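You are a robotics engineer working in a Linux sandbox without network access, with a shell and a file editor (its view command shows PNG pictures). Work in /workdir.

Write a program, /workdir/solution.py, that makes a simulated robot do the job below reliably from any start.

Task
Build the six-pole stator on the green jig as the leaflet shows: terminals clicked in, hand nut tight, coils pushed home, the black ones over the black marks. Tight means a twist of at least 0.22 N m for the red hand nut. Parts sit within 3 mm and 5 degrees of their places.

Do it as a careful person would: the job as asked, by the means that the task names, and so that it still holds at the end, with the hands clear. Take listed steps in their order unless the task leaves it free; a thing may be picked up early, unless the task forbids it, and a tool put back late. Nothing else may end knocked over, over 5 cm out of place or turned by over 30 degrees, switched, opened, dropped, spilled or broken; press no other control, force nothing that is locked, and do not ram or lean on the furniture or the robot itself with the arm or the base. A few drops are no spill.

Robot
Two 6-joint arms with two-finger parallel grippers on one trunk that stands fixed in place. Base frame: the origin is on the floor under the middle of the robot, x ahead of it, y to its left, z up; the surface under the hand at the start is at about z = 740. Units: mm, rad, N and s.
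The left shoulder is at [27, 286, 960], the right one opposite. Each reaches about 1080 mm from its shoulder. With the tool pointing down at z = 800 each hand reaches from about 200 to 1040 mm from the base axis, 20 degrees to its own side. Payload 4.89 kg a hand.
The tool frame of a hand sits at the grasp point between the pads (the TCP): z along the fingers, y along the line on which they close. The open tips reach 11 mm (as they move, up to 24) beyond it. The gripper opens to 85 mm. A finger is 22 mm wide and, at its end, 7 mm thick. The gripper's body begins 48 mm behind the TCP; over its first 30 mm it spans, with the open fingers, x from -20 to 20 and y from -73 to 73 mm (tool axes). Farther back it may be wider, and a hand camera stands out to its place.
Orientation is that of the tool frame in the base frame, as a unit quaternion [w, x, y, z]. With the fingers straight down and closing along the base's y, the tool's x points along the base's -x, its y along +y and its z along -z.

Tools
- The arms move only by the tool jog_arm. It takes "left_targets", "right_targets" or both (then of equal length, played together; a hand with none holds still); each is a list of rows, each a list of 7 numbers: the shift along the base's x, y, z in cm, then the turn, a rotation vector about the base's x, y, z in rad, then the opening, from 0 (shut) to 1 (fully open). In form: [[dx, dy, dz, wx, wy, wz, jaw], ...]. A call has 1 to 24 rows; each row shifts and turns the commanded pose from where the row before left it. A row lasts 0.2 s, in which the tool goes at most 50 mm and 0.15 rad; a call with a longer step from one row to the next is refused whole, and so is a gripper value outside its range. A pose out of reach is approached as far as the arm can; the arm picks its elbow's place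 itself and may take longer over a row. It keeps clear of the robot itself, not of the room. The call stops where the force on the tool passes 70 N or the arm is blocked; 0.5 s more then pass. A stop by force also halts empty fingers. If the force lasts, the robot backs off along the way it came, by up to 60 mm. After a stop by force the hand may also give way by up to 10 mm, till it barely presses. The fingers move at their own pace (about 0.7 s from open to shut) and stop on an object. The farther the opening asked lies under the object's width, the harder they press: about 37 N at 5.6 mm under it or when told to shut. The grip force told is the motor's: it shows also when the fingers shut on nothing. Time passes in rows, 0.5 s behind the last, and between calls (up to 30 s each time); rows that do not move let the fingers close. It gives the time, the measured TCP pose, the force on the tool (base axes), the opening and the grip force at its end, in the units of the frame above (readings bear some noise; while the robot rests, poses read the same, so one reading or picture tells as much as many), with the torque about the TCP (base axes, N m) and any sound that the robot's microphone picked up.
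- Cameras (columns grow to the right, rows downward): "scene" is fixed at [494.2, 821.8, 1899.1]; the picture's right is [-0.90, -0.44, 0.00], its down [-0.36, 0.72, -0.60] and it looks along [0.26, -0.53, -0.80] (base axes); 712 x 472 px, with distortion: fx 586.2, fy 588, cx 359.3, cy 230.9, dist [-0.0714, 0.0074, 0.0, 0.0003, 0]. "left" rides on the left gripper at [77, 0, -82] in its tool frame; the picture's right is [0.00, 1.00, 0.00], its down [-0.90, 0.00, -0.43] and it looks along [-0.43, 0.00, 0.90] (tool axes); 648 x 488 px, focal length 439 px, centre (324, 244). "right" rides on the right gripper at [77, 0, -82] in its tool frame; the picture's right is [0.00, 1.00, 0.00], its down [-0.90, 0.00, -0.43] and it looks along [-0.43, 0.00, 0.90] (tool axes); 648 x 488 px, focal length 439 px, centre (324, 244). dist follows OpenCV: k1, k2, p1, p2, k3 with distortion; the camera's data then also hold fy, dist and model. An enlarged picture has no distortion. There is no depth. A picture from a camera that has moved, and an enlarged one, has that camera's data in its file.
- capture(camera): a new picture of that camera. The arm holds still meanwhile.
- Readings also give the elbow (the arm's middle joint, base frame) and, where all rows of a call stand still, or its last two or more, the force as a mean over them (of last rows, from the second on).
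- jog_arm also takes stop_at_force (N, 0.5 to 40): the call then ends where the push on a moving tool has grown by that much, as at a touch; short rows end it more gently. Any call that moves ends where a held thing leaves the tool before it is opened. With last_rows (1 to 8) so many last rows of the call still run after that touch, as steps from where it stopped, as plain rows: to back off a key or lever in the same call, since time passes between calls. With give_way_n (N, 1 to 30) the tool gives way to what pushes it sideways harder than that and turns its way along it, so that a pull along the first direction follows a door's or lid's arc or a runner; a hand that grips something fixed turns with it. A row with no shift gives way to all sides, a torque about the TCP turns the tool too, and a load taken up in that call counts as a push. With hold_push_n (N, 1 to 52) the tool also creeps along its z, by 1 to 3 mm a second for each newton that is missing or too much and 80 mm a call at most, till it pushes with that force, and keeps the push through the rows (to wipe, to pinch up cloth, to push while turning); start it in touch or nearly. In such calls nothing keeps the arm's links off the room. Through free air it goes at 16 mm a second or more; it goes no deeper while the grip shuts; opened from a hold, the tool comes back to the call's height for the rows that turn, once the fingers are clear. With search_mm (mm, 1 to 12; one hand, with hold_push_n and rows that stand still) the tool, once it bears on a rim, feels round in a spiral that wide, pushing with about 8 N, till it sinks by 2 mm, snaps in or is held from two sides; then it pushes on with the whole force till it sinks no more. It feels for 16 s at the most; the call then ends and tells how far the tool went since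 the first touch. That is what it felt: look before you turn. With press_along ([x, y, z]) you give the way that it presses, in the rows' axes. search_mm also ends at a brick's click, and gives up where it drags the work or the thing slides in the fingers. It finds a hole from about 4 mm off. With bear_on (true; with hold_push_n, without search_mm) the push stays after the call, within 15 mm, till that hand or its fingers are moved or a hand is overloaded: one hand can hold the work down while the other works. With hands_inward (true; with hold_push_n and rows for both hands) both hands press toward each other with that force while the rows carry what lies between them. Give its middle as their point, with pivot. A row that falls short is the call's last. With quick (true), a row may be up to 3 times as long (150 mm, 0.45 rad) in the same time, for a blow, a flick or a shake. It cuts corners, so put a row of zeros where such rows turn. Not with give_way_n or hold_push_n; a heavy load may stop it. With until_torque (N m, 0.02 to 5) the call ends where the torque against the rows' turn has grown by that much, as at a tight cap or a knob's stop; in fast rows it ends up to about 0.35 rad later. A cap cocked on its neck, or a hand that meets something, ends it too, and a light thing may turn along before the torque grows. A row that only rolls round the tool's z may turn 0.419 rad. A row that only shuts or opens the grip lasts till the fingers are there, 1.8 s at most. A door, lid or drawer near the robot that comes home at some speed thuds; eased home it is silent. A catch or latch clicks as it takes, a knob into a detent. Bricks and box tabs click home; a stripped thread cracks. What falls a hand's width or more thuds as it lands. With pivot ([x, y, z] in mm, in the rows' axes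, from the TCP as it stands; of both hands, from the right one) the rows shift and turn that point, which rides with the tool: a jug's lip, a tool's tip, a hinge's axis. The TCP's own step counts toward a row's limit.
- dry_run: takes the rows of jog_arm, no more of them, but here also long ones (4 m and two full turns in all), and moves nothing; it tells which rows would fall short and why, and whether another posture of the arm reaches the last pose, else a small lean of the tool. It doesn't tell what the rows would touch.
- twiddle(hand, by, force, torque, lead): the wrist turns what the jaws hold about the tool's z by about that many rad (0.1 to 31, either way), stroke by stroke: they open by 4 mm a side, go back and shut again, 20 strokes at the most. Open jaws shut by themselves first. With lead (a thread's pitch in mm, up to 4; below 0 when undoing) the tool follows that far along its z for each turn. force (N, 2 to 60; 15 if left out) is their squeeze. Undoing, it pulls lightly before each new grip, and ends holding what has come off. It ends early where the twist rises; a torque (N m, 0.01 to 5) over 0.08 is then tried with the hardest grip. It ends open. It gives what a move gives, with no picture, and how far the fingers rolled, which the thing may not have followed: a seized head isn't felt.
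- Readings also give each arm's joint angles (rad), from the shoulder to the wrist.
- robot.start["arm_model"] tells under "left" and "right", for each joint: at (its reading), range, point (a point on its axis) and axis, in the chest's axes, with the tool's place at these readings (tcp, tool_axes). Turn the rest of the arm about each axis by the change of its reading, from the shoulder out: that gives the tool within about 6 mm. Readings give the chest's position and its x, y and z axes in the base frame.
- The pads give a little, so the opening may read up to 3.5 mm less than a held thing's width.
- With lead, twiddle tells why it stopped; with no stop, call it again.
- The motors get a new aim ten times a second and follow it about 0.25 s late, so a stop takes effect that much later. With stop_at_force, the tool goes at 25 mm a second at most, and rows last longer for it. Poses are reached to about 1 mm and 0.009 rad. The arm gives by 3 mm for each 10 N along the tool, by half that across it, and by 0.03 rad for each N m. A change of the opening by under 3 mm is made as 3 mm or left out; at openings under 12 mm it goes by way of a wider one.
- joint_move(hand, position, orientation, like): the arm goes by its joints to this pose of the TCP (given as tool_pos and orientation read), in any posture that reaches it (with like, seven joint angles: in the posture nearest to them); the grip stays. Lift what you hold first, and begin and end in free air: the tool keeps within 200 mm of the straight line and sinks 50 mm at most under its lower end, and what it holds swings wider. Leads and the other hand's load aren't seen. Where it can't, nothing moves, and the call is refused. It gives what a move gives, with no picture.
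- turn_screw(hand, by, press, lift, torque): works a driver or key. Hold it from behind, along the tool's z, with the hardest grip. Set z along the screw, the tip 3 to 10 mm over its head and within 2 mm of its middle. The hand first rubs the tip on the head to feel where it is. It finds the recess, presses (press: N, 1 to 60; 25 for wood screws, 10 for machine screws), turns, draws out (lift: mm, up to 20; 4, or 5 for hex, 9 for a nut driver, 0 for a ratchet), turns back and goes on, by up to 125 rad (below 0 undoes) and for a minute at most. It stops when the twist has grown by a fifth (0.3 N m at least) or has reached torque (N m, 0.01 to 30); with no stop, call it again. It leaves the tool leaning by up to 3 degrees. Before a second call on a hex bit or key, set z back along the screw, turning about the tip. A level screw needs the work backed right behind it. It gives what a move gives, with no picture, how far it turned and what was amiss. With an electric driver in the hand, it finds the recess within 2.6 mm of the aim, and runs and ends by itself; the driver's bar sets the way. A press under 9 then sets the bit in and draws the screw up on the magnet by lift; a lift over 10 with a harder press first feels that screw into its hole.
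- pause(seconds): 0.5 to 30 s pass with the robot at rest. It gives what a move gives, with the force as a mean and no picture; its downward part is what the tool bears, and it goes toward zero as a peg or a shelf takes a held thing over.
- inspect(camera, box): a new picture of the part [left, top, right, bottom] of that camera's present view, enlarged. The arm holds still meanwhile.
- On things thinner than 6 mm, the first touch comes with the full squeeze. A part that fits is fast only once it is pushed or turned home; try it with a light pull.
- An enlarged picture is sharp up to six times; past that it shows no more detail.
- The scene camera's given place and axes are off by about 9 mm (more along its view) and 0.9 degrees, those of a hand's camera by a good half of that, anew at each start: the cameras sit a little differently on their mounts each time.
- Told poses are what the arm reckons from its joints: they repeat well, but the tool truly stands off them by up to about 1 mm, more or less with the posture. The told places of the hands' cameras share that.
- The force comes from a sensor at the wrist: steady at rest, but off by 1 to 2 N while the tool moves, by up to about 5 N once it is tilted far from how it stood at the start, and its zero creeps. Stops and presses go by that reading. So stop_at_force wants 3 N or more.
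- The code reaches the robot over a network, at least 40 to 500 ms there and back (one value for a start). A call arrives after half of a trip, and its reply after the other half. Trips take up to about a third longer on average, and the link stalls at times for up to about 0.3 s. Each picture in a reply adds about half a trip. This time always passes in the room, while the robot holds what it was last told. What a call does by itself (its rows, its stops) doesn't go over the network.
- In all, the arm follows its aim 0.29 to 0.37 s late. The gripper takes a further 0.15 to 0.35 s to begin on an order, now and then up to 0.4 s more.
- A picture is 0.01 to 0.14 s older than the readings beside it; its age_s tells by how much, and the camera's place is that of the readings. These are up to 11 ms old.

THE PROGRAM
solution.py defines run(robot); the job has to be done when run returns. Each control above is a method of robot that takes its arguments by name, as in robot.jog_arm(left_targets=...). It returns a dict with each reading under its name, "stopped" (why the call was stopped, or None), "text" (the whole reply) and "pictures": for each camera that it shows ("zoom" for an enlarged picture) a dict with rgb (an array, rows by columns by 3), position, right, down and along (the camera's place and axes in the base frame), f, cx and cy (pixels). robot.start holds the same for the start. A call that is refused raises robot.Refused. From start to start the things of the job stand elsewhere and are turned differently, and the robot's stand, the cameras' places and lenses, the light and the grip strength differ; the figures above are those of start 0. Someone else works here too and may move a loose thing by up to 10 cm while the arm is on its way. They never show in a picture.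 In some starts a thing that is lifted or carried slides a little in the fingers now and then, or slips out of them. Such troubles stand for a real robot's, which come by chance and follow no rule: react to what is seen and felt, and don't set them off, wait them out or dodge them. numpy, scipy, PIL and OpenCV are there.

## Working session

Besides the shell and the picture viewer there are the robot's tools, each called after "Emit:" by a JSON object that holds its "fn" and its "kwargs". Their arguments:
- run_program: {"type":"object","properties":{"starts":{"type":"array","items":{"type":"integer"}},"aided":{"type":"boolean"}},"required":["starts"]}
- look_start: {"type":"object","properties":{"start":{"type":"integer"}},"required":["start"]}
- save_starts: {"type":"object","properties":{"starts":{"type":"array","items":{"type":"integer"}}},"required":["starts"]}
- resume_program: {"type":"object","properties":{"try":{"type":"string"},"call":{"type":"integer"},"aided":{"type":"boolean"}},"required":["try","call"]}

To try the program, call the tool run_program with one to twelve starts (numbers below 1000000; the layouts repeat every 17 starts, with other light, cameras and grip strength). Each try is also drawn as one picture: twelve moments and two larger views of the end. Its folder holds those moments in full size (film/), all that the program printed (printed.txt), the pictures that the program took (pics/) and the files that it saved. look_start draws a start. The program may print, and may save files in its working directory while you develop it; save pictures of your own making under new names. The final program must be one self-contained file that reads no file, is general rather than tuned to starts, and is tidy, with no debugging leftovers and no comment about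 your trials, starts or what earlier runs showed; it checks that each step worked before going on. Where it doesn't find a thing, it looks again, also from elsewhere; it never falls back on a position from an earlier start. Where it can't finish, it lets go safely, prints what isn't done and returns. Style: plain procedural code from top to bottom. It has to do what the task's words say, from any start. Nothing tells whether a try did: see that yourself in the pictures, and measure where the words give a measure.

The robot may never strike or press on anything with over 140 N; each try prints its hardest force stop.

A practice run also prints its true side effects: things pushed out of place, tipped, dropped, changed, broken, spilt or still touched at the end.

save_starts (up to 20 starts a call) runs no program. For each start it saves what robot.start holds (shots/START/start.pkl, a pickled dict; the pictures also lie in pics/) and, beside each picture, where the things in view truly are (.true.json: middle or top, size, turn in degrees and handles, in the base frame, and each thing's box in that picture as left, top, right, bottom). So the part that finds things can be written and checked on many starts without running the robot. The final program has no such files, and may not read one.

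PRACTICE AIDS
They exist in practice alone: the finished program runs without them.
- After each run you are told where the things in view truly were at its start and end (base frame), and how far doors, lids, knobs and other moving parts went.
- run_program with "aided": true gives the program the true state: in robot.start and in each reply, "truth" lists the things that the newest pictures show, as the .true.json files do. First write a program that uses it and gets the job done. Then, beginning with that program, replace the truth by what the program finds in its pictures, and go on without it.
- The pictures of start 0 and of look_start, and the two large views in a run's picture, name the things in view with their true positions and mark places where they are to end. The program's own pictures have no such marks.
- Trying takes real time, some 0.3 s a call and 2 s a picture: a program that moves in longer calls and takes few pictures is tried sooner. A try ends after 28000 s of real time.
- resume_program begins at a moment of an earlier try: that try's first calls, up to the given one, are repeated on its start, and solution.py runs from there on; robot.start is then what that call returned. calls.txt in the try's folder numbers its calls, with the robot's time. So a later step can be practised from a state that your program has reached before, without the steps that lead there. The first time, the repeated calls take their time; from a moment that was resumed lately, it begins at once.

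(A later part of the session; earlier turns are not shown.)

Emit:
{"fn": "run_program", "kwargs": {"starts": [0,1,2,3,4,5,6,7,8], "aided": true}}

```text
start 0: the program ran to its end; ended at 118 s after 50 calls; force stops 0; side effects: none; picture: runs/007_start0/film.png
truly, at the start (base frame, mm): lamination pack middle [790.0, 285.0, 756.0], turned -78.0 degrees; lamination pack middle [820.0, 430.0, 756.0], turned -110.0 degrees; lamination pack middle [940.0, 345.0, 756.0], turned -82.0 degrees; copper rivet middle [923.0, 127.0, 752.0], turned 12.0 degrees; copper rivet middle [985.0, 36.0, 752.0], turned 134.0 degrees; copper rivet middle [732.0, 189.0, 752.0], turned 177.0 degrees; copper coil middle [795.0, -59.0, 754.0], turned -180.0 degrees; copper coil middle [715.0, 68.0, 754.0], turned 167.0 degrees; black coil middle [718.0, -260.0, 754.0], turned -88.0 degrees; copper coil middle [884.0, 235.0, 754.0], turned -149.0 degrees; copper coil middle [807.0, -168.0, 754.0], turned 84.0 degrees; black coil middle [1032.0, -149.0, 754.0], turned 109.0 degrees; terminal plate middle [855.0, -260.0, 757.0], turned -75.0 degrees; clamp collar middle [847.0, -7.0, 750.0], turned 55.0 degrees; brass terminal middle [705.0, -144.0, 744.0], turned -64.0 degrees; brass terminal middle [799.0, -121.0, 744.0], turned 44.0 degrees
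truly, at the end (base frame, mm): lamination pack middle [790.0, 285.0, 756.0], turned -78.0 degrees; lamination pack middle [820.0, 430.0, 756.0], turned -110.0 degrees; lamination pack middle [940.0, 345.0, 756.0], turned -82.0 degrees; copper rivet middle [732.0, 189.0, 752.0], turned 177.0 degrees; copper coil middle [795.0, -59.0, 754.0], turned -180.0 degrees; copper coil middle [715.0, 68.0, 754.0], turned 167.0 degrees; black coil middle [718.0, -260.0, 754.0], turned -88.0 degrees; copper coil middle [884.0, 235.0, 754.0], turned -149.0 degrees; copper coil middle [807.0, -168.0, 754.0], turned 84.0 degrees; black coil middle [1032.0, -149.0, 754.0], turned 109.0 degrees; terminal plate middle [855.0, -260.0, 757.0], turned -75.0 degrees; clamp collar middle [847.0, -7.0, 750.0], turned 55.0 degrees; brass terminal middle [705.0, -144.0, 744.0], turned -64.0 degrees; brass terminal middle [799.0, -121.0, 744.0], turned 44.0 degrees; brass terminal middle [936.0, 50.0, 744.0], turned 0.0 degrees; red hand nut middle [645.0, -114.0, 750.0], turned 171.0 degrees
right camera: 7 views agree to 0.09 mm
left camera: 7 views agree to 0.13 mm
left [821.   100.76 781.14] [-1.000e-02 -8.000e-02 -8.998e+01] [ -4.6  -1.7 -11.1]
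right [821.4   99.65 780.55] [ 1.000e-02 -4.000e-02 -9.003e+01] [-0.   0.9 -0.7]

start 1: the program ran to its end; ended at 121 s after 50 calls; force stops 0; side effects: none; picture: runs/007_start1/film.png
truly, at the start (base frame, mm): lamination pack middle [640.0, 185.0, 756.0], turned -78.0 degrees; lamination pack middle [670.0, 330.0, 756.0], turned -110.0 degrees; lamination pack middle [790.0, 245.0, 756.0], turned -82.0 degrees; copper rivet middle [766.0, 147.0, 752.0], turned 19.0 degrees; copper rivet middle [714.0, -83.0, 752.0], turned 23.0 degrees; copper rivet middle [622.0, -83.0, 752.0], turned 18.0 degrees; copper coil middle [842.0, -338.0, 754.0], turned 136.0 degrees; copper coil middle [804.0, -62.0, 754.0], turned -41.0 degrees; black coil middle [515.0, -229.0, 754.0], turned 169.0 degrees; copper coil middle [561.0, -64.0, 754.0], turned 122.0 degrees; copper coil middle [705.0, -218.0, 754.0], turned 1.0 degrees; black coil middle [844.0, -10.0, 754.0], turned 129.0 degrees; terminal plate middle [705.0, -360.0, 757.0], turned -75.0 degrees; clamp collar middle [458.0, -46.0, 750.0], turned -123.0 degrees; brass terminal middle [617.0, -232.0, 744.0], turned -27.0 degrees; brass terminal middle [543.0, 14.0, 744.0], turned 83.0 degrees
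truly, at the end (base frame, mm): lamination pack middle [640.0, 185.0, 756.0], turned -78.0 degrees; lamination pack middle [670.0, 330.0, 756.0], turned -110.0 degrees; lamination pack middle [790.0, 245.0, 756.0], turned -82.0 degrees; copper rivet middle [766.0, 147.0, 752.0], turned 19.0 degrees; copper rivet middle [714.0, -83.0, 752.0], turned 23.0 degrees; copper rivet middle [622.0, -83.0, 752.0], turned 18.0 degrees; copper coil middle [842.0, -338.0, 754.0], turned 136.0 degrees; copper coil middle [804.0, -62.0, 754.0], turned -41.0 degrees; black coil middle [515.0, -229.0, 754.0], turned 169.0 degrees; copper coil middle [561.0, -64.0, 754.0], turned 122.0 degrees; copper coil middle [705.0, -218.0, 754.0], turned 1.0 degrees; black coil middle [844.0, -10.0, 754.0], turned 129.0 degrees; terminal plate middle [705.0, -360.0, 757.0], turned -75.0 degrees; clamp collar middle [458.0, -46.0, 750.0], turned -123.0 degrees; brass terminal middle [617.0, -232.0, 744.0], turned -27.0 degrees; brass terminal middle [543.0, 14.0, 744.0], turned 83.0 degrees
right camera: 7 views agree to 0.09 mm
left camera: 7 views agree to 0.12 mm
left [670.39  -2.14 781.55] [-8.000e-02 -1.000e-01 -9.005e+01] [1.5 1.4 0.4]
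right [ 6.6885e+02 -7.1000e-01  7.8022e+02] [-9.000e-02 -3.000e-02 -8.995e+01] [ 1.1  3.  -0.5]

start 2: the program ran to its end; ended at 117 s after 50 calls; force stops 0; side effects: none; picture: runs/007_start2/film.png
truly, at the start (base frame, mm): lamination pack middle [690.0, 235.0, 756.0], turned -78.0 degrees; lamination pack middle [720.0, 380.0, 756.0], turned -110.0 degrees; lamination pack middle [840.0, 295.0, 756.0], turned -82.0 degrees; copper rivet middle [839.0, -228.0, 752.0], turned -44.0 degrees; copper rivet middle [511.0, -6.0, 752.0], turned -69.0 degrees; copper rivet middle [827.0, 2.0, 752.0], turned 179.0 degrees; copper coil middle [750.0, -207.0, 754.0], turned 130.0 degrees; copper coil middle [602.0, 132.0, 754.0], turned -28.0 degrees; black coil middle [882.0, -229.0, 754.0], turned -33.0 degrees; copper coil middle [816.0, 203.0, 754.0], turned 114.0 degrees; copper coil middle [605.0, 29.0, 754.0], turned -94.0 degrees; black coil middle [674.0, -228.0, 754.0], turned -161.0 degrees; terminal plate middle [755.0, -310.0, 757.0], turned -75.0 degrees; clamp collar middle [692.0, -120.0, 750.0], turned -18.0 degrees; brass terminal middle [838.0, 39.0, 744.0], turned -17.0 degrees; brass terminal middle [741.0, 143.0, 744.0], turned -60.0 degrees
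truly, at the end (base frame, mm): lamination pack middle [690.0, 235.0, 756.0], turned -78.0 degrees; lamination pack middle [720.0, 380.0, 756.0], turned -110.0 degrees; lamination pack middle [840.0, 295.0, 756.0], turned -82.0 degrees; copper rivet middle [511.0, -6.0, 752.0], turned -69.0 degrees; copper rivet middle [827.0, 2.0, 752.0], turned 179.0 degrees; copper coil middle [750.0, -207.0, 754.0], turned 130.0 degrees; copper coil middle [602.0, 132.0, 754.0], turned -28.0 degrees; copper coil middle [816.0, 203.0, 754.0], turned 114.0 degrees; copper coil middle [605.0, 29.0, 754.0], turned -94.0 degrees; black coil middle [674.0, -228.0, 754.0], turned -161.0 degrees; terminal plate middle [755.0, -310.0, 757.0], turned -75.0 degrees; clamp collar middle [692.0, -120.0, 750.0], turned -18.0 degrees; brass terminal middle [838.0, 39.0, 744.0], turned -17.0 degrees; brass terminal middle [741.0, 143.0, 744.0], turned -60.0 degrees; brass terminal middle [632.0, -353.0, 744.0], turned -168.0 degrees; red hand nut middle [669.0, -52.0, 750.0], turned -25.0 degrees
right camera: 7 views agree to 0.09 mm
left camera: 7 views agree to 0.12 mm
left [718.87  50.77 780.31] [-1.600e-01 -5.000e-02 -8.998e+01] [-2.  -3.2 -6.4]
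right [721.12  50.77 779.6 ] [-1.4e-01 -8.0e-02 -9.0e+01] [-0.8 -6.6 -4.9]

start 3: the program ran to its end; ended at 110 s after 50 calls; force stops 0; side effects: none; picture: runs/007_start3/film.png
truly, at the start (base frame, mm): lamination pack middle [640.0, 185.0, 756.0], turned -78.0 degrees; lamination pack middle [670.0, 330.0, 756.0], turned -110.0 degrees; lamination pack middle [790.0, 245.0, 756.0], turned -82.0 degrees; copper rivet middle [778.0, -20.0, 752.0], turned 142.0 degrees; copper rivet middle [858.0, 110.0, 757.0], turned -61.0 degrees; copper rivet middle [845.0, -7.0, 752.0], turned 42.0 degrees; copper coil middle [651.0, -273.0, 754.0], turned 6.0 degrees; copper coil middle [454.0, -238.0, 754.0], turned 157.0 degrees; black coil middle [593.0, -251.0, 754.0], turned 35.0 degrees; copper coil middle [741.0, -290.0, 754.0], turned -69.0 degrees; copper coil middle [843.0, -179.0, 754.0], turned -4.0 degrees; black coil middle [792.0, -430.0, 754.0], turned 64.0 degrees; terminal plate middle [705.0, -360.0, 757.0], turned -75.0 degrees; clamp collar middle [897.0, -319.0, 750.0], turned 134.0 degrees; brass terminal middle [470.0, -178.0, 744.0], turned 72.0 degrees; brass terminal middle [537.0, -322.0, 744.0], turned -59.0 degrees
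truly, at the end (base frame, mm): lamination pack middle [640.0, 185.0, 756.0], turned -78.0 degrees; lamination pack middle [670.0, 330.0, 756.0], turned -110.0 degrees; lamination pack middle [790.0, 245.0, 756.0], turned -82.0 degrees; copper rivet middle [778.0, -20.0, 752.0], turned 142.0 degrees; copper rivet middle [858.0, 110.0, 757.0], turned -61.0 degrees; copper rivet middle [845.0, -7.0, 752.0], turned 42.0 degrees; copper coil middle [651.0, -273.0, 754.0], turned 6.0 degrees; copper coil middle [454.0, -238.0, 754.0], turned 157.0 degrees; black coil middle [593.0, -251.0, 754.0], turned 35.0 degrees; copper coil middle [741.0, -290.0, 754.0], turned -69.0 degrees; copper coil middle [843.0, -179.0, 754.0], turned -4.0 degrees; black coil middle [792.0, -430.0, 754.0], turned 64.0 degrees; terminal plate middle [705.0, -360.0, 757.0], turned -75.0 degrees; clamp collar middle [897.0, -319.0, 750.0], turned 134.0 degrees; brass terminal middle [470.0, -178.0, 744.0], turned 72.0 degrees; brass terminal middle [537.0, -322.0, 744.0], turned -59.0 degrees
right camera: 7 views agree to 0.10 mm
left camera: 7 views agree to 0.10 mm
left [669.38   0.95 781.2 ] [-6.000e-02 -5.000e-02 -9.004e+01] [ 0.  -4.6 -0.8]
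right [670.53   1.57 780.36] [-8.000e-02  0.000e+00 -9.002e+01] [-3.1  1.   2.5]

start 4: the program ran to its end; ended at 107 s after 50 calls; force stops 0; side effects: none; picture: runs/007_start4/film.png
truly, at the start (base frame, mm): lamination pack middle [690.0, 235.0, 756.0], turned -78.0 degrees; lamination pack middle [720.0, 380.0, 756.0], turned -110.0 degrees; lamination pack middle [840.0, 295.0, 756.0], turned -82.0 degrees; copper rivet middle [896.0, 101.0, 757.0], turned -117.0 degrees; copper rivet middle [635.0, 107.0, 752.0], turned -28.0 degrees; copper rivet middle [749.0, -143.0, 752.0], turned 78.0 degrees; copper coil middle [595.0, -31.0, 754.0], turned -125.0 degrees; copper coil middle [513.0, -116.0, 754.0], turned 58.0 degrees; black coil middle [915.0, -313.0, 754.0], turned 13.0 degrees; copper coil middle [567.0, 111.0, 754.0], turned 80.0 degrees; copper coil middle [874.0, -45.0, 754.0], turned -57.0 degrees; black coil middle [742.0, -233.0, 754.0], turned 49.0 degrees; terminal plate middle [755.0, -310.0, 757.0], turned -75.0 degrees; clamp collar middle [635.0, -125.0, 750.0], turned 127.0 degrees; brass terminal middle [935.0, -155.0, 744.0], turned 40.0 degrees; brass terminal middle [674.0, -72.0, 744.0], turned 160.0 degrees
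truly, at the end (base frame, mm): lamination pack middle [690.0, 235.0, 756.0], turned -78.0 degrees; lamination pack middle [720.0, 380.0, 756.0], turned -110.0 degrees; lamination pack middle [840.0, 295.0, 756.0], turned -82.0 degrees; copper rivet middle [896.0, 101.0, 757.0], turned -117.0 degrees; copper rivet middle [635.0, 107.0, 752.0], turned -28.0 degrees; copper rivet middle [749.0, -143.0, 752.0], turned 78.0 degrees; copper coil middle [595.0, -31.0, 754.0], turned -125.0 degrees; copper coil middle [513.0, -116.0, 754.0], turned 58.0 degrees; black coil middle [915.0, -313.0, 754.0], turned 13.0 degrees; copper coil middle [567.0, 111.0, 754.0], turned 80.0 degrees; copper coil middle [874.0, -45.0, 754.0], turned -57.0 degrees; black coil middle [742.0, -233.0, 754.0], turned 49.0 degrees; terminal plate middle [755.0, -310.0, 757.0], turned -75.0 degrees; clamp collar middle [635.0, -125.0, 750.0], turned 127.0 degrees; brass terminal middle [935.0, -155.0, 744.0], turned 40.0 degrees; brass terminal middle [674.0, -72.0, 744.0], turned 160.0 degrees
right camera: 7 views agree to 0.09 mm
left camera: 7 views agree to 0.14 mm
left [720.97  49.14 781.03] [-9.e-02  6.e-02 -9.e+01] [ 0.4  0.5 -1.7]
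right [719.17  48.83 780.25] [-6.000e-02  0.000e+00 -9.008e+01] [1.5 0.8 2.5]

start 5: the program ran to its end; ended at 132 s after 50 calls; force stops 0; side effects: none; picture: runs/007_start5/film.png
truly, at the start (base frame, mm): lamination pack middle [690.0, 335.0, 756.0], turned -78.0 degrees; lamination pack middle [720.0, 480.0, 756.0], turned -110.0 degrees; lamination pack middle [840.0, 395.0, 756.0], turned -82.0 degrees; copper rivet middle [747.0, -5.0, 752.0], turned -129.0 degrees; copper rivet middle [612.0, 204.0, 752.0], turned 101.0 degrees; copper rivet middle [829.0, 126.0, 752.0], turned 1.0 degrees; copper coil middle [590.0, 39.0, 754.0], turned 23.0 degrees; copper coil middle [889.0, -151.0, 754.0], turned 53.0 degrees; black coil middle [665.0, -82.0, 754.0], turned -24.0 degrees; copper coil middle [856.0, -269.0, 754.0], turned -5.0 degrees; copper coil middle [599.0, 253.0, 754.0], turned -123.0 degrees; black coil middle [939.0, -148.0, 754.0], turned -59.0 degrees; terminal plate middle [753.0, -211.0, 757.0], turned -79.0 degrees; clamp collar middle [853.0, 67.0, 750.0], turned -12.0 degrees; brass terminal middle [705.0, -10.0, 744.0], turned 146.0 degrees; brass terminal middle [742.0, 43.0, 744.0], turned -124.0 degrees
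truly, at the end (base frame, mm): lamination pack middle [690.0, 335.0, 756.0], turned -78.0 degrees; lamination pack middle [720.0, 480.0, 756.0], turned -110.0 degrees; lamination pack middle [840.0, 395.0, 756.0], turned -82.0 degrees; copper rivet middle [747.0, -5.0, 752.0], turned -129.0 degrees; copper rivet middle [612.0, 204.0, 752.0], turned 101.0 degrees; copper rivet middle [829.0, 126.0, 752.0], turned 1.0 degrees; copper coil middle [590.0, 39.0, 754.0], turned 23.0 degrees; copper coil middle [889.0, -151.0, 754.0], turned 53.0 degrees; black coil middle [665.0, -82.0, 754.0], turned -24.0 degrees; copper coil middle [856.0, -269.0, 754.0], turned -5.0 degrees; copper coil middle [599.0, 253.0, 754.0], turned -123.0 degrees; black coil middle [939.0, -148.0, 754.0], turned -59.0 degrees; terminal plate middle [753.0, -211.0, 757.0], turned -79.0 degrees; clamp collar middle [853.0, 67.0, 750.0], turned -12.0 degrees; brass terminal middle [705.0, -10.0, 744.0], turned 146.0 degrees; brass terminal middle [742.0, 43.0, 744.0], turned -124.0 degrees
right camera: 7 views agree to 0.10 mm
left camera: 7 views agree to 0.12 mm
left [721.24 151.12 780.82] [ 5.000e-02 -7.000e-02 -8.997e+01] [ 3.8 -1.2  4.7]
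right [721.79 149.18 780.2 ] [-0.000e+00 -1.000e-02 -9.002e+01] [-0.6  0.4 -3.2]

start 6: the program ran to its end; ended at 127 s after 50 calls; force stops 0; side effects: none; picture: runs/007_start6/film.png
truly, at the start (base frame, mm): lamination pack middle [740.0, 185.0, 756.0], turned -78.0 degrees; lamination pack middle [770.0, 330.0, 756.0], turned -110.0 degrees; lamination pack middle [890.0, 245.0, 756.0], turned -82.0 degrees; copper rivet middle [702.0, -211.0, 752.0], turned 39.0 degrees; copper rivet middle [844.0, 106.0, 752.0], turned 48.0 degrees; copper rivet middle [932.0, 163.0, 752.0], turned -130.0 degrees; copper coil middle [877.0, -349.0, 754.0], turned -117.0 degrees; copper coil middle [977.0, -246.0, 754.0], turned 74.0 degrees; black coil middle [695.0, -335.0, 754.0], turned -147.0 degrees; copper coil middle [568.0, 61.0, 754.0], turned 139.0 degrees; copper coil middle [915.0, -9.0, 754.0], turned -173.0 degrees; black coil middle [904.0, -71.0, 754.0], turned 100.0 degrees; terminal plate middle [805.0, -360.0, 757.0], turned -75.0 degrees; clamp collar middle [788.0, -129.0, 750.0], turned -78.0 degrees; brass terminal middle [984.0, -332.0, 744.0], turned -172.0 degrees; brass terminal middle [877.0, 4.0, 744.0], turned 64.0 degrees
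truly, at the end (base frame, mm): lamination pack middle [740.0, 185.0, 756.0], turned -78.0 degrees; lamination pack middle [890.0, 245.0, 756.0], turned -82.0 degrees; copper rivet middle [702.0, -211.0, 752.0], turned 39.0 degrees; copper rivet middle [932.0, 163.0, 752.0], turned -130.0 degrees; copper coil middle [877.0, -349.0, 754.0], turned -117.0 degrees; black coil middle [695.0, -335.0, 754.0], turned -147.0 degrees; copper coil middle [568.0, 61.0, 754.0], turned 139.0 degrees; copper coil middle [915.0, -9.0, 754.0], turned -173.0 degrees; black coil middle [904.0, -71.0, 754.0], turned 100.0 degrees; terminal plate middle [805.0, -360.0, 757.0], turned -75.0 degrees; clamp collar middle [788.0, -129.0, 750.0], turned -78.0 degrees; brass terminal middle [984.0, -332.0, 744.0], turned -172.0 degrees; brass terminal middle [877.0, 4.0, 744.0], turned 64.0 degrees; brass terminal middle [858.0, -95.0, 746.0], turned -30.0 degrees; red hand nut middle [1044.0, -322.0, 750.0], turned 172.0 degrees; leaflet middle [1064.0, 55.0, 873.0], turned -89.0 degrees
right camera: 7 views agree to 0.07 mm
left camera: 7 views agree to 0.08 mm
left [770.92  -1.09 781.04] [-1.400e-01 -8.000e-02 -9.003e+01] [3.4 0.6 2.6]
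right [770.55  -2.57 779.79] [-7.000e-02 -5.000e-02 -9.015e+01] [ 3.5 -0.1 -3.1]

start 7: the program ran to its end; ended at 118 s after 50 calls; force stops 0; side effects: none; picture: runs/007_start7/film.png
truly, at the start (base frame, mm): lamination pack middle [790.0, 385.0, 756.0], turned -78.0 degrees; lamination pack middle [820.0, 530.0, 756.0], turned -110.0 degrees; lamination pack middle [940.0, 445.0, 756.0], turned -82.0 degrees; copper rivet middle [871.0, 336.0, 752.0], turned -57.0 degrees; copper rivet middle [710.0, 184.0, 752.0], turned -105.0 degrees; copper rivet middle [940.0, 45.0, 757.0], turned 33.0 degrees; copper coil middle [967.0, -263.0, 754.0], turned 29.0 degrees; copper coil middle [694.0, 297.0, 754.0], turned 25.0 degrees; black coil middle [972.0, 193.0, 754.0], turned -164.0 degrees; copper coil middle [861.0, 23.0, 754.0], turned -167.0 degrees; copper coil middle [699.0, 60.0, 754.0], turned 89.0 degrees; black coil middle [898.0, -78.0, 754.0], turned -122.0 degrees; terminal plate middle [855.0, -160.0, 757.0], turned -75.0 degrees; clamp collar middle [660.0, -84.0, 750.0], turned 117.0 degrees; brass terminal middle [818.0, 42.0, 744.0], turned -131.0 degrees; brass terminal middle [910.0, 333.0, 744.0], turned -26.0 degrees
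truly, at the end (base frame, mm): lamination pack middle [790.0, 385.0, 756.0], turned -78.0 degrees; lamination pack middle [820.0, 530.0, 756.0], turned -110.0 degrees; lamination pack middle [940.0, 445.0, 756.0], turned -82.0 degrees; copper rivet middle [871.0, 336.0, 752.0], turned -57.0 degrees; copper rivet middle [710.0, 184.0, 752.0], turned -105.0 degrees; copper rivet middle [940.0, 45.0, 757.0], turned 33.0 degrees; copper coil middle [967.0, -263.0, 754.0], turned 29.0 degrees; copper coil middle [694.0, 297.0, 754.0], turned 25.0 degrees; black coil middle [972.0, 193.0, 754.0], turned -164.0 degrees; copper coil middle [861.0, 23.0, 754.0], turned -167.0 degrees; copper coil middle [699.0, 60.0, 754.0], turned 89.0 degrees; black coil middle [898.0, -78.0, 754.0], turned -122.0 degrees; terminal plate middle [855.0, -160.0, 757.0], turned -75.0 degrees; clamp collar middle [660.0, -84.0, 750.0], turned 117.0 degrees; brass terminal middle [818.0, 42.0, 744.0], turned -131.0 degrees; brass terminal middle [910.0, 333.0, 744.0], turned -26.0 degrees
right camera: 7 views agree to 0.11 mm
left camera: 7 views agree to 0.13 mm
left [818.91 200.76 780.43] [-9.000e-02  5.000e-02 -8.993e+01] [-3.9  3.5 -1.3]
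right [819.76 201.8  779.28] [ -0.13  -0.12 -89.87] [ 0.7  0.7 -9.1]

start 8: the program ran to its end; ended at 124 s after 50 calls; force stops 0; side effects: none; picture: runs/007_start8/film.png
truly, at the start (base frame, mm): lamination pack middle [740.0, 285.0, 756.0], turned -78.0 degrees; lamination pack middle [770.0, 430.0, 756.0], turned -110.0 degrees; lamination pack middle [890.0, 345.0, 756.0], turned -82.0 degrees; copper rivet middle [756.0, -120.0, 752.0], turned 108.0 degrees; copper rivet middle [860.0, 184.0, 752.0], turned -53.0 degrees; copper rivet middle [965.0, 457.0, 752.0], turned -69.0 degrees; copper coil middle [950.0, -261.0, 754.0], turned -46.0 degrees; copper coil middle [901.0, 91.0, 754.0], turned 143.0 degrees; black coil middle [941.0, 9.0, 754.0], turned 10.0 degrees; copper coil middle [846.0, -139.0, 754.0], turned -159.0 degrees; copper coil middle [606.0, -117.0, 754.0], turned -54.0 degrees; black coil middle [643.0, -257.0, 754.0], turned 5.0 degrees; terminal plate middle [806.0, -262.0, 757.0], turned -74.0 degrees; clamp collar middle [894.0, -200.0, 750.0], turned 59.0 degrees; brass terminal middle [862.0, 242.0, 744.0], turned -67.0 degrees; brass terminal middle [963.0, -115.0, 744.0], turned 122.0 degrees
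truly, at the end (base frame, mm): lamination pack middle [740.0, 285.0, 756.0], turned -78.0 degrees; lamination pack middle [770.0, 430.0, 756.0], turned -110.0 degrees; lamination pack middle [890.0, 345.0, 756.0], turned -82.0 degrees; copper rivet middle [756.0, -120.0, 752.0], turned 108.0 degrees; copper rivet middle [860.0, 184.0, 752.0], turned -53.0 degrees; copper rivet middle [965.0, 457.0, 752.0], turned -69.0 degrees; copper coil middle [901.0, 91.0, 754.0], turned 143.0 degrees; black coil middle [941.0, 9.0, 754.0], turned 10.0 degrees; copper coil middle [846.0, -139.0, 754.0], turned -159.0 degrees; copper coil middle [606.0, -117.0, 754.0], turned -54.0 degrees; black coil middle [643.0, -257.0, 754.0], turned 5.0 degrees; terminal plate middle [806.0, -262.0, 757.0], turned -74.0 degrees; brass terminal middle [862.0, 242.0, 744.0], turned -67.0 degrees; brass terminal middle [625.0, 179.0, 744.0], turned -113.0 degrees; red hand nut middle [885.0, 27.0, 750.0], turned -50.0 degrees; leaflet middle [1089.0, 100.0, 873.0], turned -90.0 degrees
right camera: 7 views agree to 0.08 mm
left camera: 7 views agree to 0.12 mm
left [770.86 101.47 781.29] [-1.e-02 -2.e-02 -9.e+01] [ 0.3  4.  -1.8]
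right [771.46 100.29 780.58] [-2.000e-02  3.000e-02 -9.002e+01] [0.4 1.8 2.9]
```

Emit:
{"fn": "run_program", "kwargs": {"starts": [9,10,11,12,13,14,15,16], "aided": true}}

```text
start 9: the program ran to its end; ended at 115 s after 50 calls; force stops 0; side effects: none; picture: runs/008_start9/film.png
truly, at the start (base frame, mm): lamination pack middle [590.0, 335.0, 756.0], turned -78.0 degrees; lamination pack middle [620.0, 480.0, 756.0], turned -110.0 degrees; lamination pack middle [740.0, 395.0, 756.0], turned -82.0 degrees; copper rivet middle [510.0, 201.0, 752.0], turned -119.0 degrees; copper rivet middle [608.0, -80.0, 752.0], turned -144.0 degrees; copper rivet middle [813.0, 14.0, 752.0], turned -175.0 degrees; copper coil middle [507.0, -88.0, 754.0], turned 113.0 degrees; copper coil middle [738.0, -166.0, 754.0], turned -93.0 degrees; black coil middle [799.0, -47.0, 754.0], turned 8.0 degrees; copper coil middle [708.0, 292.0, 754.0], turned -70.0 degrees; copper coil middle [717.0, -326.0, 754.0], turned -105.0 degrees; black coil middle [616.0, 18.0, 754.0], turned 33.0 degrees; terminal plate middle [655.0, -210.0, 757.0], turned -75.0 degrees; clamp collar middle [454.0, -159.0, 750.0], turned 56.0 degrees; brass terminal middle [631.0, -39.0, 744.0], turned 83.0 degrees; brass terminal middle [475.0, 125.0, 744.0], turned -170.0 degrees
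truly, at the end (base frame, mm): lamination pack middle [590.0, 335.0, 756.0], turned -78.0 degrees; lamination pack middle [620.0, 480.0, 756.0], turned -110.0 degrees; lamination pack middle [740.0, 395.0, 756.0], turned -82.0 degrees; copper rivet middle [510.0, 201.0, 752.0], turned -119.0 degrees; copper rivet middle [608.0, -80.0, 752.0], turned -144.0 degrees; copper rivet middle [813.0, 14.0, 752.0], turned -175.0 degrees; copper coil middle [507.0, -88.0, 754.0], turned 113.0 degrees; copper coil middle [738.0, -166.0, 754.0], turned -93.0 degrees; black coil middle [799.0, -47.0, 754.0], turned 8.0 degrees; copper coil middle [708.0, 292.0, 754.0], turned -70.0 degrees; copper coil middle [717.0, -326.0, 754.0], turned -105.0 degrees; black coil middle [616.0, 18.0, 754.0], turned 33.0 degrees; terminal plate middle [655.0, -210.0, 757.0], turned -75.0 degrees; clamp collar middle [454.0, -159.0, 750.0], turned 56.0 degrees; brass terminal middle [631.0, -39.0, 744.0], turned 83.0 degrees; brass terminal middle [475.0, 125.0, 744.0], turned -170.0 degrees
right camera: 7 views agree to 0.11 mm
left camera: 7 views agree to 0.11 mm
left [620.03 151.01 780.73] [-2.000e-02 -6.000e-02 -9.005e+01] [ 0.1  0.3 -4.7]
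right [621.03 150.53 780.39] [-5.000e-02 -4.000e-02 -9.011e+01] [ 2.6  7.8 -1. ]

start 10: the program ran to its end; ended at 118 s after 50 calls; force stops 0; side effects: none; picture: runs/008_start10/film.png
truly, at the start (base frame, mm): lamination pack middle [790.0, 335.0, 756.0], turned -78.0 degrees; lamination pack middle [820.0, 480.0, 756.0], turned -110.0 degrees; lamination pack middle [940.0, 395.0, 756.0], turned -82.0 degrees; copper rivet middle [709.0, 279.0, 752.0], turned -64.0 degrees; copper rivet middle [899.0, 167.0, 752.0], turned -108.0 degrees; copper rivet middle [860.0, -107.0, 752.0], turned -22.0 degrees; copper coil middle [859.0, 10.0, 754.0], turned -3.0 degrees; copper coil middle [637.0, 168.0, 754.0], turned -111.0 degrees; black coil middle [942.0, -248.0, 754.0], turned -14.0 degrees; copper coil middle [676.0, 51.0, 754.0], turned 43.0 degrees; copper coil middle [699.0, 128.0, 754.0], turned -70.0 degrees; black coil middle [923.0, 77.0, 754.0], turned -26.0 degrees; terminal plate middle [855.0, -210.0, 757.0], turned -75.0 degrees; clamp collar middle [674.0, -92.0, 750.0], turned -105.0 degrees; brass terminal middle [905.0, 252.0, 744.0], turned -161.0 degrees; brass terminal middle [987.0, 55.0, 744.0], turned 83.0 degrees
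truly, at the end (base frame, mm): lamination pack middle [790.0, 335.0, 756.0], turned -78.0 degrees; lamination pack middle [820.0, 480.0, 756.0], turned -110.0 degrees; lamination pack middle [940.0, 395.0, 756.0], turned -82.0 degrees; copper rivet middle [709.0, 279.0, 752.0], turned -64.0 degrees; copper rivet middle [899.0, 167.0, 752.0], turned -108.0 degrees; copper rivet middle [860.0, -107.0, 752.0], turned -22.0 degrees; copper coil middle [859.0, 10.0, 754.0], turned -3.0 degrees; copper coil middle [637.0, 168.0, 754.0], turned -111.0 degrees; black coil middle [942.0, -248.0, 754.0], turned -14.0 degrees; copper coil middle [676.0, 51.0, 754.0], turned 43.0 degrees; copper coil middle [699.0, 128.0, 754.0], turned -70.0 degrees; black coil middle [923.0, 77.0, 754.0], turned -26.0 degrees; terminal plate middle [855.0, -210.0, 757.0], turned -75.0 degrees; clamp collar middle [674.0, -92.0, 750.0], turned -105.0 degrees; brass terminal middle [905.0, 252.0, 744.0], turned -161.0 degrees; brass terminal middle [987.0, 55.0, 744.0], turned 83.0 degrees
right camera: 7 views agree to 0.12 mm
left camera: 7 views agree to 0.10 mm
left [819.77 148.67 781.  ] [-1.600e-01 -1.000e-02 -8.999e+01] [-3.3  5.7  4.4]
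right [817.8  150.01 780.68] [ -0.1    0.12 -89.99] [-3.   1.6 -1.2]

start 11: the program ran to its end; ended at 115 s after 50 calls; force stops 0; side effects: none; picture: runs/008_start11/film.png
truly, at the start (base frame, mm): lamination pack middle [690.0, 385.0, 756.0], turned -78.0 degrees; lamination pack middle [720.0, 530.0, 756.0], turned -110.0 degrees; lamination pack middle [840.0, 445.0, 756.0], turned -82.0 degrees; copper rivet middle [604.0, 390.0, 752.0], turned -93.0 degrees; copper rivet middle [915.0, 122.0, 752.0], turned -93.0 degrees; copper rivet middle [917.0, 81.0, 752.0], turned 152.0 degrees; copper coil middle [757.0, 71.0, 754.0], turned -173.0 degrees; copper coil middle [886.0, -86.0, 754.0], turned -47.0 degrees; black coil middle [654.0, 20.0, 754.0], turned -101.0 degrees; copper coil middle [589.0, 200.0, 754.0], turned -120.0 degrees; copper coil middle [803.0, 350.0, 754.0], turned -47.0 degrees; black coil middle [639.0, -104.0, 754.0], turned 90.0 degrees; terminal plate middle [755.0, -160.0, 757.0], turned -75.0 degrees; clamp collar middle [767.0, -82.0, 750.0], turned 91.0 degrees; brass terminal middle [721.0, -36.0, 744.0], turned 30.0 degrees; brass terminal middle [818.0, -94.0, 744.0], turned -173.0 degrees
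truly, at the end (base frame, mm): lamination pack middle [690.0, 385.0, 756.0], turned -78.0 degrees; lamination pack middle [720.0, 530.0, 756.0], turned -110.0 degrees; lamination pack middle [840.0, 445.0, 756.0], turned -82.0 degrees; copper rivet middle [604.0, 390.0, 752.0], turned -93.0 degrees; copper rivet middle [915.0, 122.0, 752.0], turned -93.0 degrees; copper rivet middle [917.0, 81.0, 752.0], turned 152.0 degrees; copper coil middle [757.0, 71.0, 754.0], turned -173.0 degrees; copper coil middle [886.0, -86.0, 754.0], turned -47.0 degrees; black coil middle [654.0, 20.0, 754.0], turned -101.0 degrees; copper coil middle [589.0, 200.0, 754.0], turned -120.0 degrees; copper coil middle [803.0, 350.0, 754.0], turned -47.0 degrees; black coil middle [639.0, -104.0, 754.0], turned 90.0 degrees; terminal plate middle [755.0, -160.0, 757.0], turned -75.0 degrees; clamp collar middle [767.0, -82.0, 750.0], turned 91.0 degrees; brass terminal middle [721.0, -36.0, 744.0], turned 30.0 degrees; brass terminal middle [818.0, -94.0, 744.0], turned -173.0 degrees
right camera: 5 views agree to 0.13 mm
left camera: 7 views agree to 0.08 mm
left [719.27 199.06 780.99] [-6.000e-02 -1.200e-01 -9.002e+01] [-0.4  1.6  5.1]
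right [719.14 200.06 780.19] [-1.400e-01 -9.000e-02 -9.009e+01] [-0.2  0.7 -7.3]

start 12: the program ran to its end; ended at 112 s after 50 calls; force stops 0; side effects: none; picture: runs/008_start12/film.png
truly, at the start (base frame, mm): lamination pack middle [740.0, 285.0, 756.0], turned -78.0 degrees; lamination pack middle [770.0, 430.0, 756.0], turned -110.0 degrees; lamination pack middle [890.0, 345.0, 756.0], turned -82.0 degrees; copper rivet middle [870.0, 201.0, 752.0], turned -28.0 degrees; copper rivet middle [852.0, 25.0, 752.0], turned -140.0 degrees; copper rivet middle [625.0, 73.0, 752.0], turned -40.0 degrees; copper coil middle [890.0, -239.0, 754.0], turned -30.0 degrees; copper coil middle [573.0, -21.0, 754.0], turned -65.0 degrees; black coil middle [774.0, -21.0, 754.0], turned -53.0 degrees; copper coil middle [906.0, -315.0, 754.0], turned 19.0 degrees; copper coil middle [827.0, -168.0, 754.0], turned 97.0 degrees; black coil middle [928.0, -174.0, 754.0], turned -94.0 degrees; terminal plate middle [805.0, -260.0, 757.0], turned -75.0 degrees; clamp collar middle [898.0, 38.0, 750.0], turned 51.0 degrees; brass terminal middle [850.0, -56.0, 749.0], turned -86.0 degrees; brass terminal middle [900.0, 104.0, 744.0], turned -83.0 degrees
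truly, at the end (base frame, mm): lamination pack middle [740.0, 285.0, 756.0], turned -78.0 degrees; lamination pack middle [770.0, 430.0, 756.0], turned -110.0 degrees; lamination pack middle [890.0, 345.0, 756.0], turned -82.0 degrees; copper rivet middle [870.0, 201.0, 752.0], turned -28.0 degrees; copper rivet middle [852.0, 25.0, 752.0], turned -140.0 degrees; copper rivet middle [625.0, 73.0, 752.0], turned -40.0 degrees; copper coil middle [890.0, -239.0, 754.0], turned -30.0 degrees; copper coil middle [573.0, -21.0, 754.0], turned -65.0 degrees; black coil middle [774.0, -21.0, 754.0], turned -53.0 degrees; copper coil middle [906.0, -315.0, 754.0], turned 19.0 degrees; copper coil middle [827.0, -168.0, 754.0], turned 97.0 degrees; black coil middle [928.0, -174.0, 754.0], turned -94.0 degrees; terminal plate middle [805.0, -260.0, 757.0], turned -75.0 degrees; clamp collar middle [898.0, 38.0, 750.0], turned 51.0 degrees; brass terminal middle [850.0, -56.0, 749.0], turned -86.0 degrees; brass terminal middle [799.0, -101.0, 744.0], turned -40.0 degrees
right camera: 7 views agree to 0.09 mm
left camera: 7 views agree to 0.08 mm
left [769.14  99.03 780.48] [-8.000e-02 -7.000e-02 -9.009e+01] [-3.3  1.3 -1.7]
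right [769.58 100.62 780.24] [-9.000e-02 -2.000e-02 -9.002e+01] [-2.4 -2.6 -2.6]

start 13: the program ran to its end; ended at 115 s after 50 calls; force stops 0; side effects: none; picture: runs/008_start13/film.png
truly, at the start (base frame, mm): lamination pack middle [640.0, 235.0, 756.0], turned -78.0 degrees; lamination pack middle [670.0, 380.0, 756.0], turned -110.0 degrees; lamination pack middle [790.0, 295.0, 756.0], turned -82.0 degrees; copper rivet middle [914.0, 289.0, 752.0], turned -110.0 degrees; copper rivet middle [471.0, 13.0, 752.0], turned -85.0 degrees; copper rivet middle [615.0, -137.0, 752.0], turned 136.0 degrees; copper coil middle [764.0, 149.0, 754.0], turned 10.0 degrees; copper coil middle [555.0, 28.0, 754.0], turned 101.0 degrees; black coil middle [691.0, -102.0, 754.0], turned -133.0 degrees; copper coil middle [423.0, -217.0, 754.0], turned 151.0 degrees; copper coil middle [471.0, 120.0, 754.0], turned 157.0 degrees; black coil middle [823.0, -224.0, 754.0], turned -137.0 degrees; terminal plate middle [705.0, -310.0, 757.0], turned -75.0 degrees; clamp collar middle [792.0, 57.0, 750.0], turned 36.0 degrees; brass terminal middle [527.0, 68.0, 744.0], turned -172.0 degrees; brass terminal middle [835.0, -319.0, 744.0], turned 178.0 degrees
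truly, at the end (base frame, mm): lamination pack middle [640.0, 235.0, 756.0], turned -78.0 degrees; lamination pack middle [790.0, 295.0, 756.0], turned -82.0 degrees; copper rivet middle [471.0, 13.0, 752.0], turned -85.0 degrees; copper rivet middle [615.0, -137.0, 752.0], turned 136.0 degrees; copper coil middle [764.0, 149.0, 754.0], turned 10.0 degrees; copper coil middle [555.0, 28.0, 754.0], turned 101.0 degrees; black coil middle [691.0, -102.0, 754.0], turned -133.0 degrees; copper coil middle [423.0, -217.0, 754.0], turned 151.0 degrees; copper coil middle [471.0, 120.0, 754.0], turned 157.0 degrees; black coil middle [823.0, -224.0, 754.0], turned -137.0 degrees; terminal plate middle [705.0, -310.0, 757.0], turned -75.0 degrees; clamp collar middle [792.0, 57.0, 750.0], turned 36.0 degrees; brass terminal middle [527.0, 68.0, 744.0], turned -172.0 degrees; brass terminal middle [835.0, -319.0, 744.0], turned 178.0 degrees; brass terminal middle [499.0, -170.0, 744.0], turned -125.0 degrees; red hand nut middle [933.0, -213.0, 750.0], turned 8.0 degrees
right camera: 7 views agree to 0.09 mm
left camera: 7 views agree to 1.25 mm
left [669.65  50.48 781.17] [-6.000e-02 -1.000e-01 -8.995e+01] [ 1.2 -5.5 -8.2]
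right [670.67  50.82 779.94] [-1.300e-01 -4.000e-02 -8.998e+01] [ 2.9 -0.5  1.6]

start 14: the program ran to its end; ended at 112 s after 50 calls; force stops 0; side effects: none; picture: runs/008_start14/film.png
truly, at the start (base frame, mm): lamination pack middle [640.0, 235.0, 756.0], turned -78.0 degrees; lamination pack middle [670.0, 380.0, 756.0], turned -110.0 degrees; lamination pack middle [790.0, 295.0, 756.0], turned -82.0 degrees; copper rivet middle [810.0, 121.0, 757.0], turned -46.0 degrees; copper rivet middle [757.0, 178.0, 752.0], turned -60.0 degrees; copper rivet middle [849.0, -127.0, 752.0], turned 131.0 degrees; copper coil middle [677.0, -227.0, 754.0], turned -140.0 degrees; copper coil middle [615.0, -86.0, 754.0], turned 108.0 degrees; black coil middle [685.0, -106.0, 754.0], turned -159.0 degrees; copper coil middle [545.0, 96.0, 754.0], turned 15.0 degrees; copper coil middle [626.0, -217.0, 754.0], turned 77.0 degrees; black coil middle [595.0, -291.0, 754.0], turned -16.0 degrees; terminal plate middle [705.0, -310.0, 757.0], turned -75.0 degrees; clamp collar middle [574.0, -348.0, 750.0], turned 163.0 degrees; brass terminal middle [604.0, -401.0, 744.0], turned -1.0 degrees; brass terminal middle [635.0, 133.0, 744.0], turned 175.0 degrees
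truly, at the end (base frame, mm): lamination pack middle [640.0, 235.0, 756.0], turned -78.0 degrees; lamination pack middle [670.0, 380.0, 756.0], turned -110.0 degrees; lamination pack middle [790.0, 295.0, 756.0], turned -82.0 degrees; copper rivet middle [810.0, 121.0, 757.0], turned -46.0 degrees; copper rivet middle [757.0, 178.0, 752.0], turned -60.0 degrees; copper rivet middle [849.0, -127.0, 752.0], turned 131.0 degrees; copper coil middle [677.0, -227.0, 754.0], turned -140.0 degrees; copper coil middle [615.0, -86.0, 754.0], turned 108.0 degrees; black coil middle [685.0, -106.0, 754.0], turned -159.0 degrees; copper coil middle [545.0, 96.0, 754.0], turned 15.0 degrees; copper coil middle [626.0, -217.0, 754.0], turned 77.0 degrees; black coil middle [595.0, -291.0, 754.0], turned -16.0 degrees; terminal plate middle [705.0, -310.0, 757.0], turned -75.0 degrees; clamp collar middle [574.0, -348.0, 750.0], turned 163.0 degrees; brass terminal middle [604.0, -401.0, 744.0], turned -1.0 degrees; brass terminal middle [635.0, 133.0, 744.0], turned 175.0 degrees
right camera: 7 views agree to 0.10 mm
left camera: 7 views agree to 0.10 mm
left [671.01  49.4  780.55] [-1.400e-01 -6.000e-02 -9.003e+01] [ 5.  -0.9  9.6]
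right [670.26  48.46 780.6 ] [-5.000e-02 -1.000e-01 -9.004e+01] [ 3.9 -3.4  8. ]

start 15: the program ran to its end; ended at 120 s after 50 calls; force stops 0; side effects: none; picture: runs/008_start15/film.png
truly, at the start (base frame, mm): lamination pack middle [740.0, 335.0, 756.0], turned -78.0 degrees; lamination pack middle [770.0, 480.0, 756.0], turned -110.0 degrees; lamination pack middle [890.0, 395.0, 756.0], turned -82.0 degrees; copper rivet middle [878.0, 182.0, 752.0], turned -126.0 degrees; copper rivet middle [670.0, 163.0, 752.0], turned 136.0 degrees; copper rivet middle [908.0, 141.0, 752.0], turned -95.0 degrees; copper coil middle [744.0, -59.0, 754.0], turned -78.0 degrees; copper coil middle [598.0, -5.0, 754.0], turned -87.0 degrees; black coil middle [687.0, -112.0, 754.0], turned 137.0 degrees; copper coil middle [653.0, 12.0, 754.0], turned 160.0 degrees; copper coil middle [825.0, -284.0, 754.0], turned 96.0 degrees; black coil middle [886.0, -177.0, 754.0], turned 169.0 degrees; terminal plate middle [805.0, -210.0, 757.0], turned -75.0 degrees; clamp collar middle [899.0, 98.0, 750.0], turned -137.0 degrees; brass terminal middle [646.0, 119.0, 744.0], turned -89.0 degrees; brass terminal middle [636.0, 195.0, 744.0], turned -89.0 degrees
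truly, at the end (base frame, mm): lamination pack middle [740.0, 335.0, 756.0], turned -78.0 degrees; lamination pack middle [890.0, 395.0, 756.0], turned -82.0 degrees; copper rivet middle [878.0, 182.0, 752.0], turned -126.0 degrees; copper rivet middle [670.0, 163.0, 752.0], turned 136.0 degrees; copper rivet middle [908.0, 141.0, 752.0], turned -95.0 degrees; copper coil middle [744.0, -59.0, 754.0], turned -78.0 degrees; copper coil middle [598.0, -5.0, 754.0], turned -87.0 degrees; black coil middle [687.0, -112.0, 754.0], turned 137.0 degrees; copper coil middle [653.0, 12.0, 754.0], turned 160.0 degrees; copper coil middle [825.0, -284.0, 754.0], turned 96.0 degrees; black coil middle [886.0, -177.0, 754.0], turned 169.0 degrees; terminal plate middle [805.0, -210.0, 757.0], turned -75.0 degrees; clamp collar middle [899.0, 98.0, 750.0], turned -137.0 degrees; brass terminal middle [646.0, 119.0, 744.0], turned -89.0 degrees; brass terminal middle [636.0, 195.0, 744.0], turned -89.0 degrees; brass terminal middle [786.0, -13.0, 744.0], turned -127.0 degrees
right camera: 7 views agree to 0.09 mm
left camera: 7 views agree to 0.10 mm
left [771.42 150.29 781.12] [  0.1   -0.12 -90.04] [ 1.3 -0.2 -1. ]
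right [772.31 148.44 780.21] [ 5.000e-02 -7.000e-02 -9.008e+01] [-3.   1.8  0.4]

start 16: the program ran to its end; ended at 122 s after 50 calls; force stops 0; side effects: none; picture: runs/008_start16/film.png
truly, at the start (base frame, mm): lamination pack middle [640.0, 235.0, 756.0], turned -78.0 degrees; lamination pack middle [670.0, 380.0, 756.0], turned -110.0 degrees; lamination pack middle [790.0, 295.0, 756.0], turned -82.0 degrees; copper rivet middle [895.0, 358.0, 752.0], turned -24.0 degrees; copper rivet middle [782.0, 449.0, 752.0], turned 179.0 degrees; copper rivet middle [535.0, -41.0, 752.0], turned -70.0 degrees; copper coil middle [550.0, -119.0, 754.0], turned 147.0 degrees; copper coil middle [614.0, -265.0, 754.0], turned -107.0 degrees; black coil middle [550.0, -1.0, 754.0], turned -112.0 degrees; copper coil middle [482.0, -258.0, 754.0], turned -73.0 degrees; copper coil middle [684.0, -158.0, 754.0], turned -177.0 degrees; black coil middle [673.0, -65.0, 754.0], turned 135.0 degrees; terminal plate middle [705.0, -310.0, 757.0], turned -75.0 degrees; clamp collar middle [635.0, -391.0, 750.0], turned 173.0 degrees; brass terminal middle [802.0, -7.0, 744.0], turned -167.0 degrees; brass terminal middle [804.0, 88.0, 749.0], turned -7.0 degrees
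truly, at the end (base frame, mm): lamination pack middle [640.0, 235.0, 756.0], turned -78.0 degrees; lamination pack middle [670.0, 380.0, 756.0], turned -110.0 degrees; lamination pack middle [790.0, 295.0, 756.0], turned -82.0 degrees; copper rivet middle [895.0, 358.0, 752.0], turned -24.0 degrees; copper rivet middle [782.0, 449.0, 752.0], turned 179.0 degrees; copper rivet middle [535.0, -41.0, 752.0], turned -70.0 degrees; copper coil middle [550.0, -119.0, 754.0], turned 147.0 degrees; copper coil middle [614.0, -265.0, 754.0], turned -107.0 degrees; black coil middle [550.0, -1.0, 754.0], turned -112.0 degrees; copper coil middle [482.0, -258.0, 754.0], turned -73.0 degrees; copper coil middle [684.0, -158.0, 754.0], turned -177.0 degrees; black coil middle [673.0, -65.0, 754.0], turned 135.0 degrees; terminal plate middle [705.0, -310.0, 757.0], turned -75.0 degrees; clamp collar middle [635.0, -391.0, 750.0], turned 173.0 degrees; brass terminal middle [802.0, -7.0, 744.0], turned -167.0 degrees; brass terminal middle [804.0, 88.0, 749.0], turned -7.0 degrees
right camera: 7 views agree to 0.10 mm
left camera: 7 views agree to 0.11 mm
left [670.84  49.02 780.85] [ -0.22  -0.1  -89.95] [ 3.6 -4.7  9. ]
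right [670.36  47.97 779.94] [-1.7e-01 -8.0e-02 -9.0e+01] [ 2.3 -1.6  1. ]
```

```bash
cd /workdir/runs; ls
```

```text
002_start0
003_start0
004_start0
005_start0
006_start0
006_start6
007_start0
007_start1
007_start2
007_start3
007_start4
007_start5
007_start6
007_start7
007_start8
008_start10
008_start11
008_start12
008_start13
008_start14
008_start15
008_start16
008_start9
```

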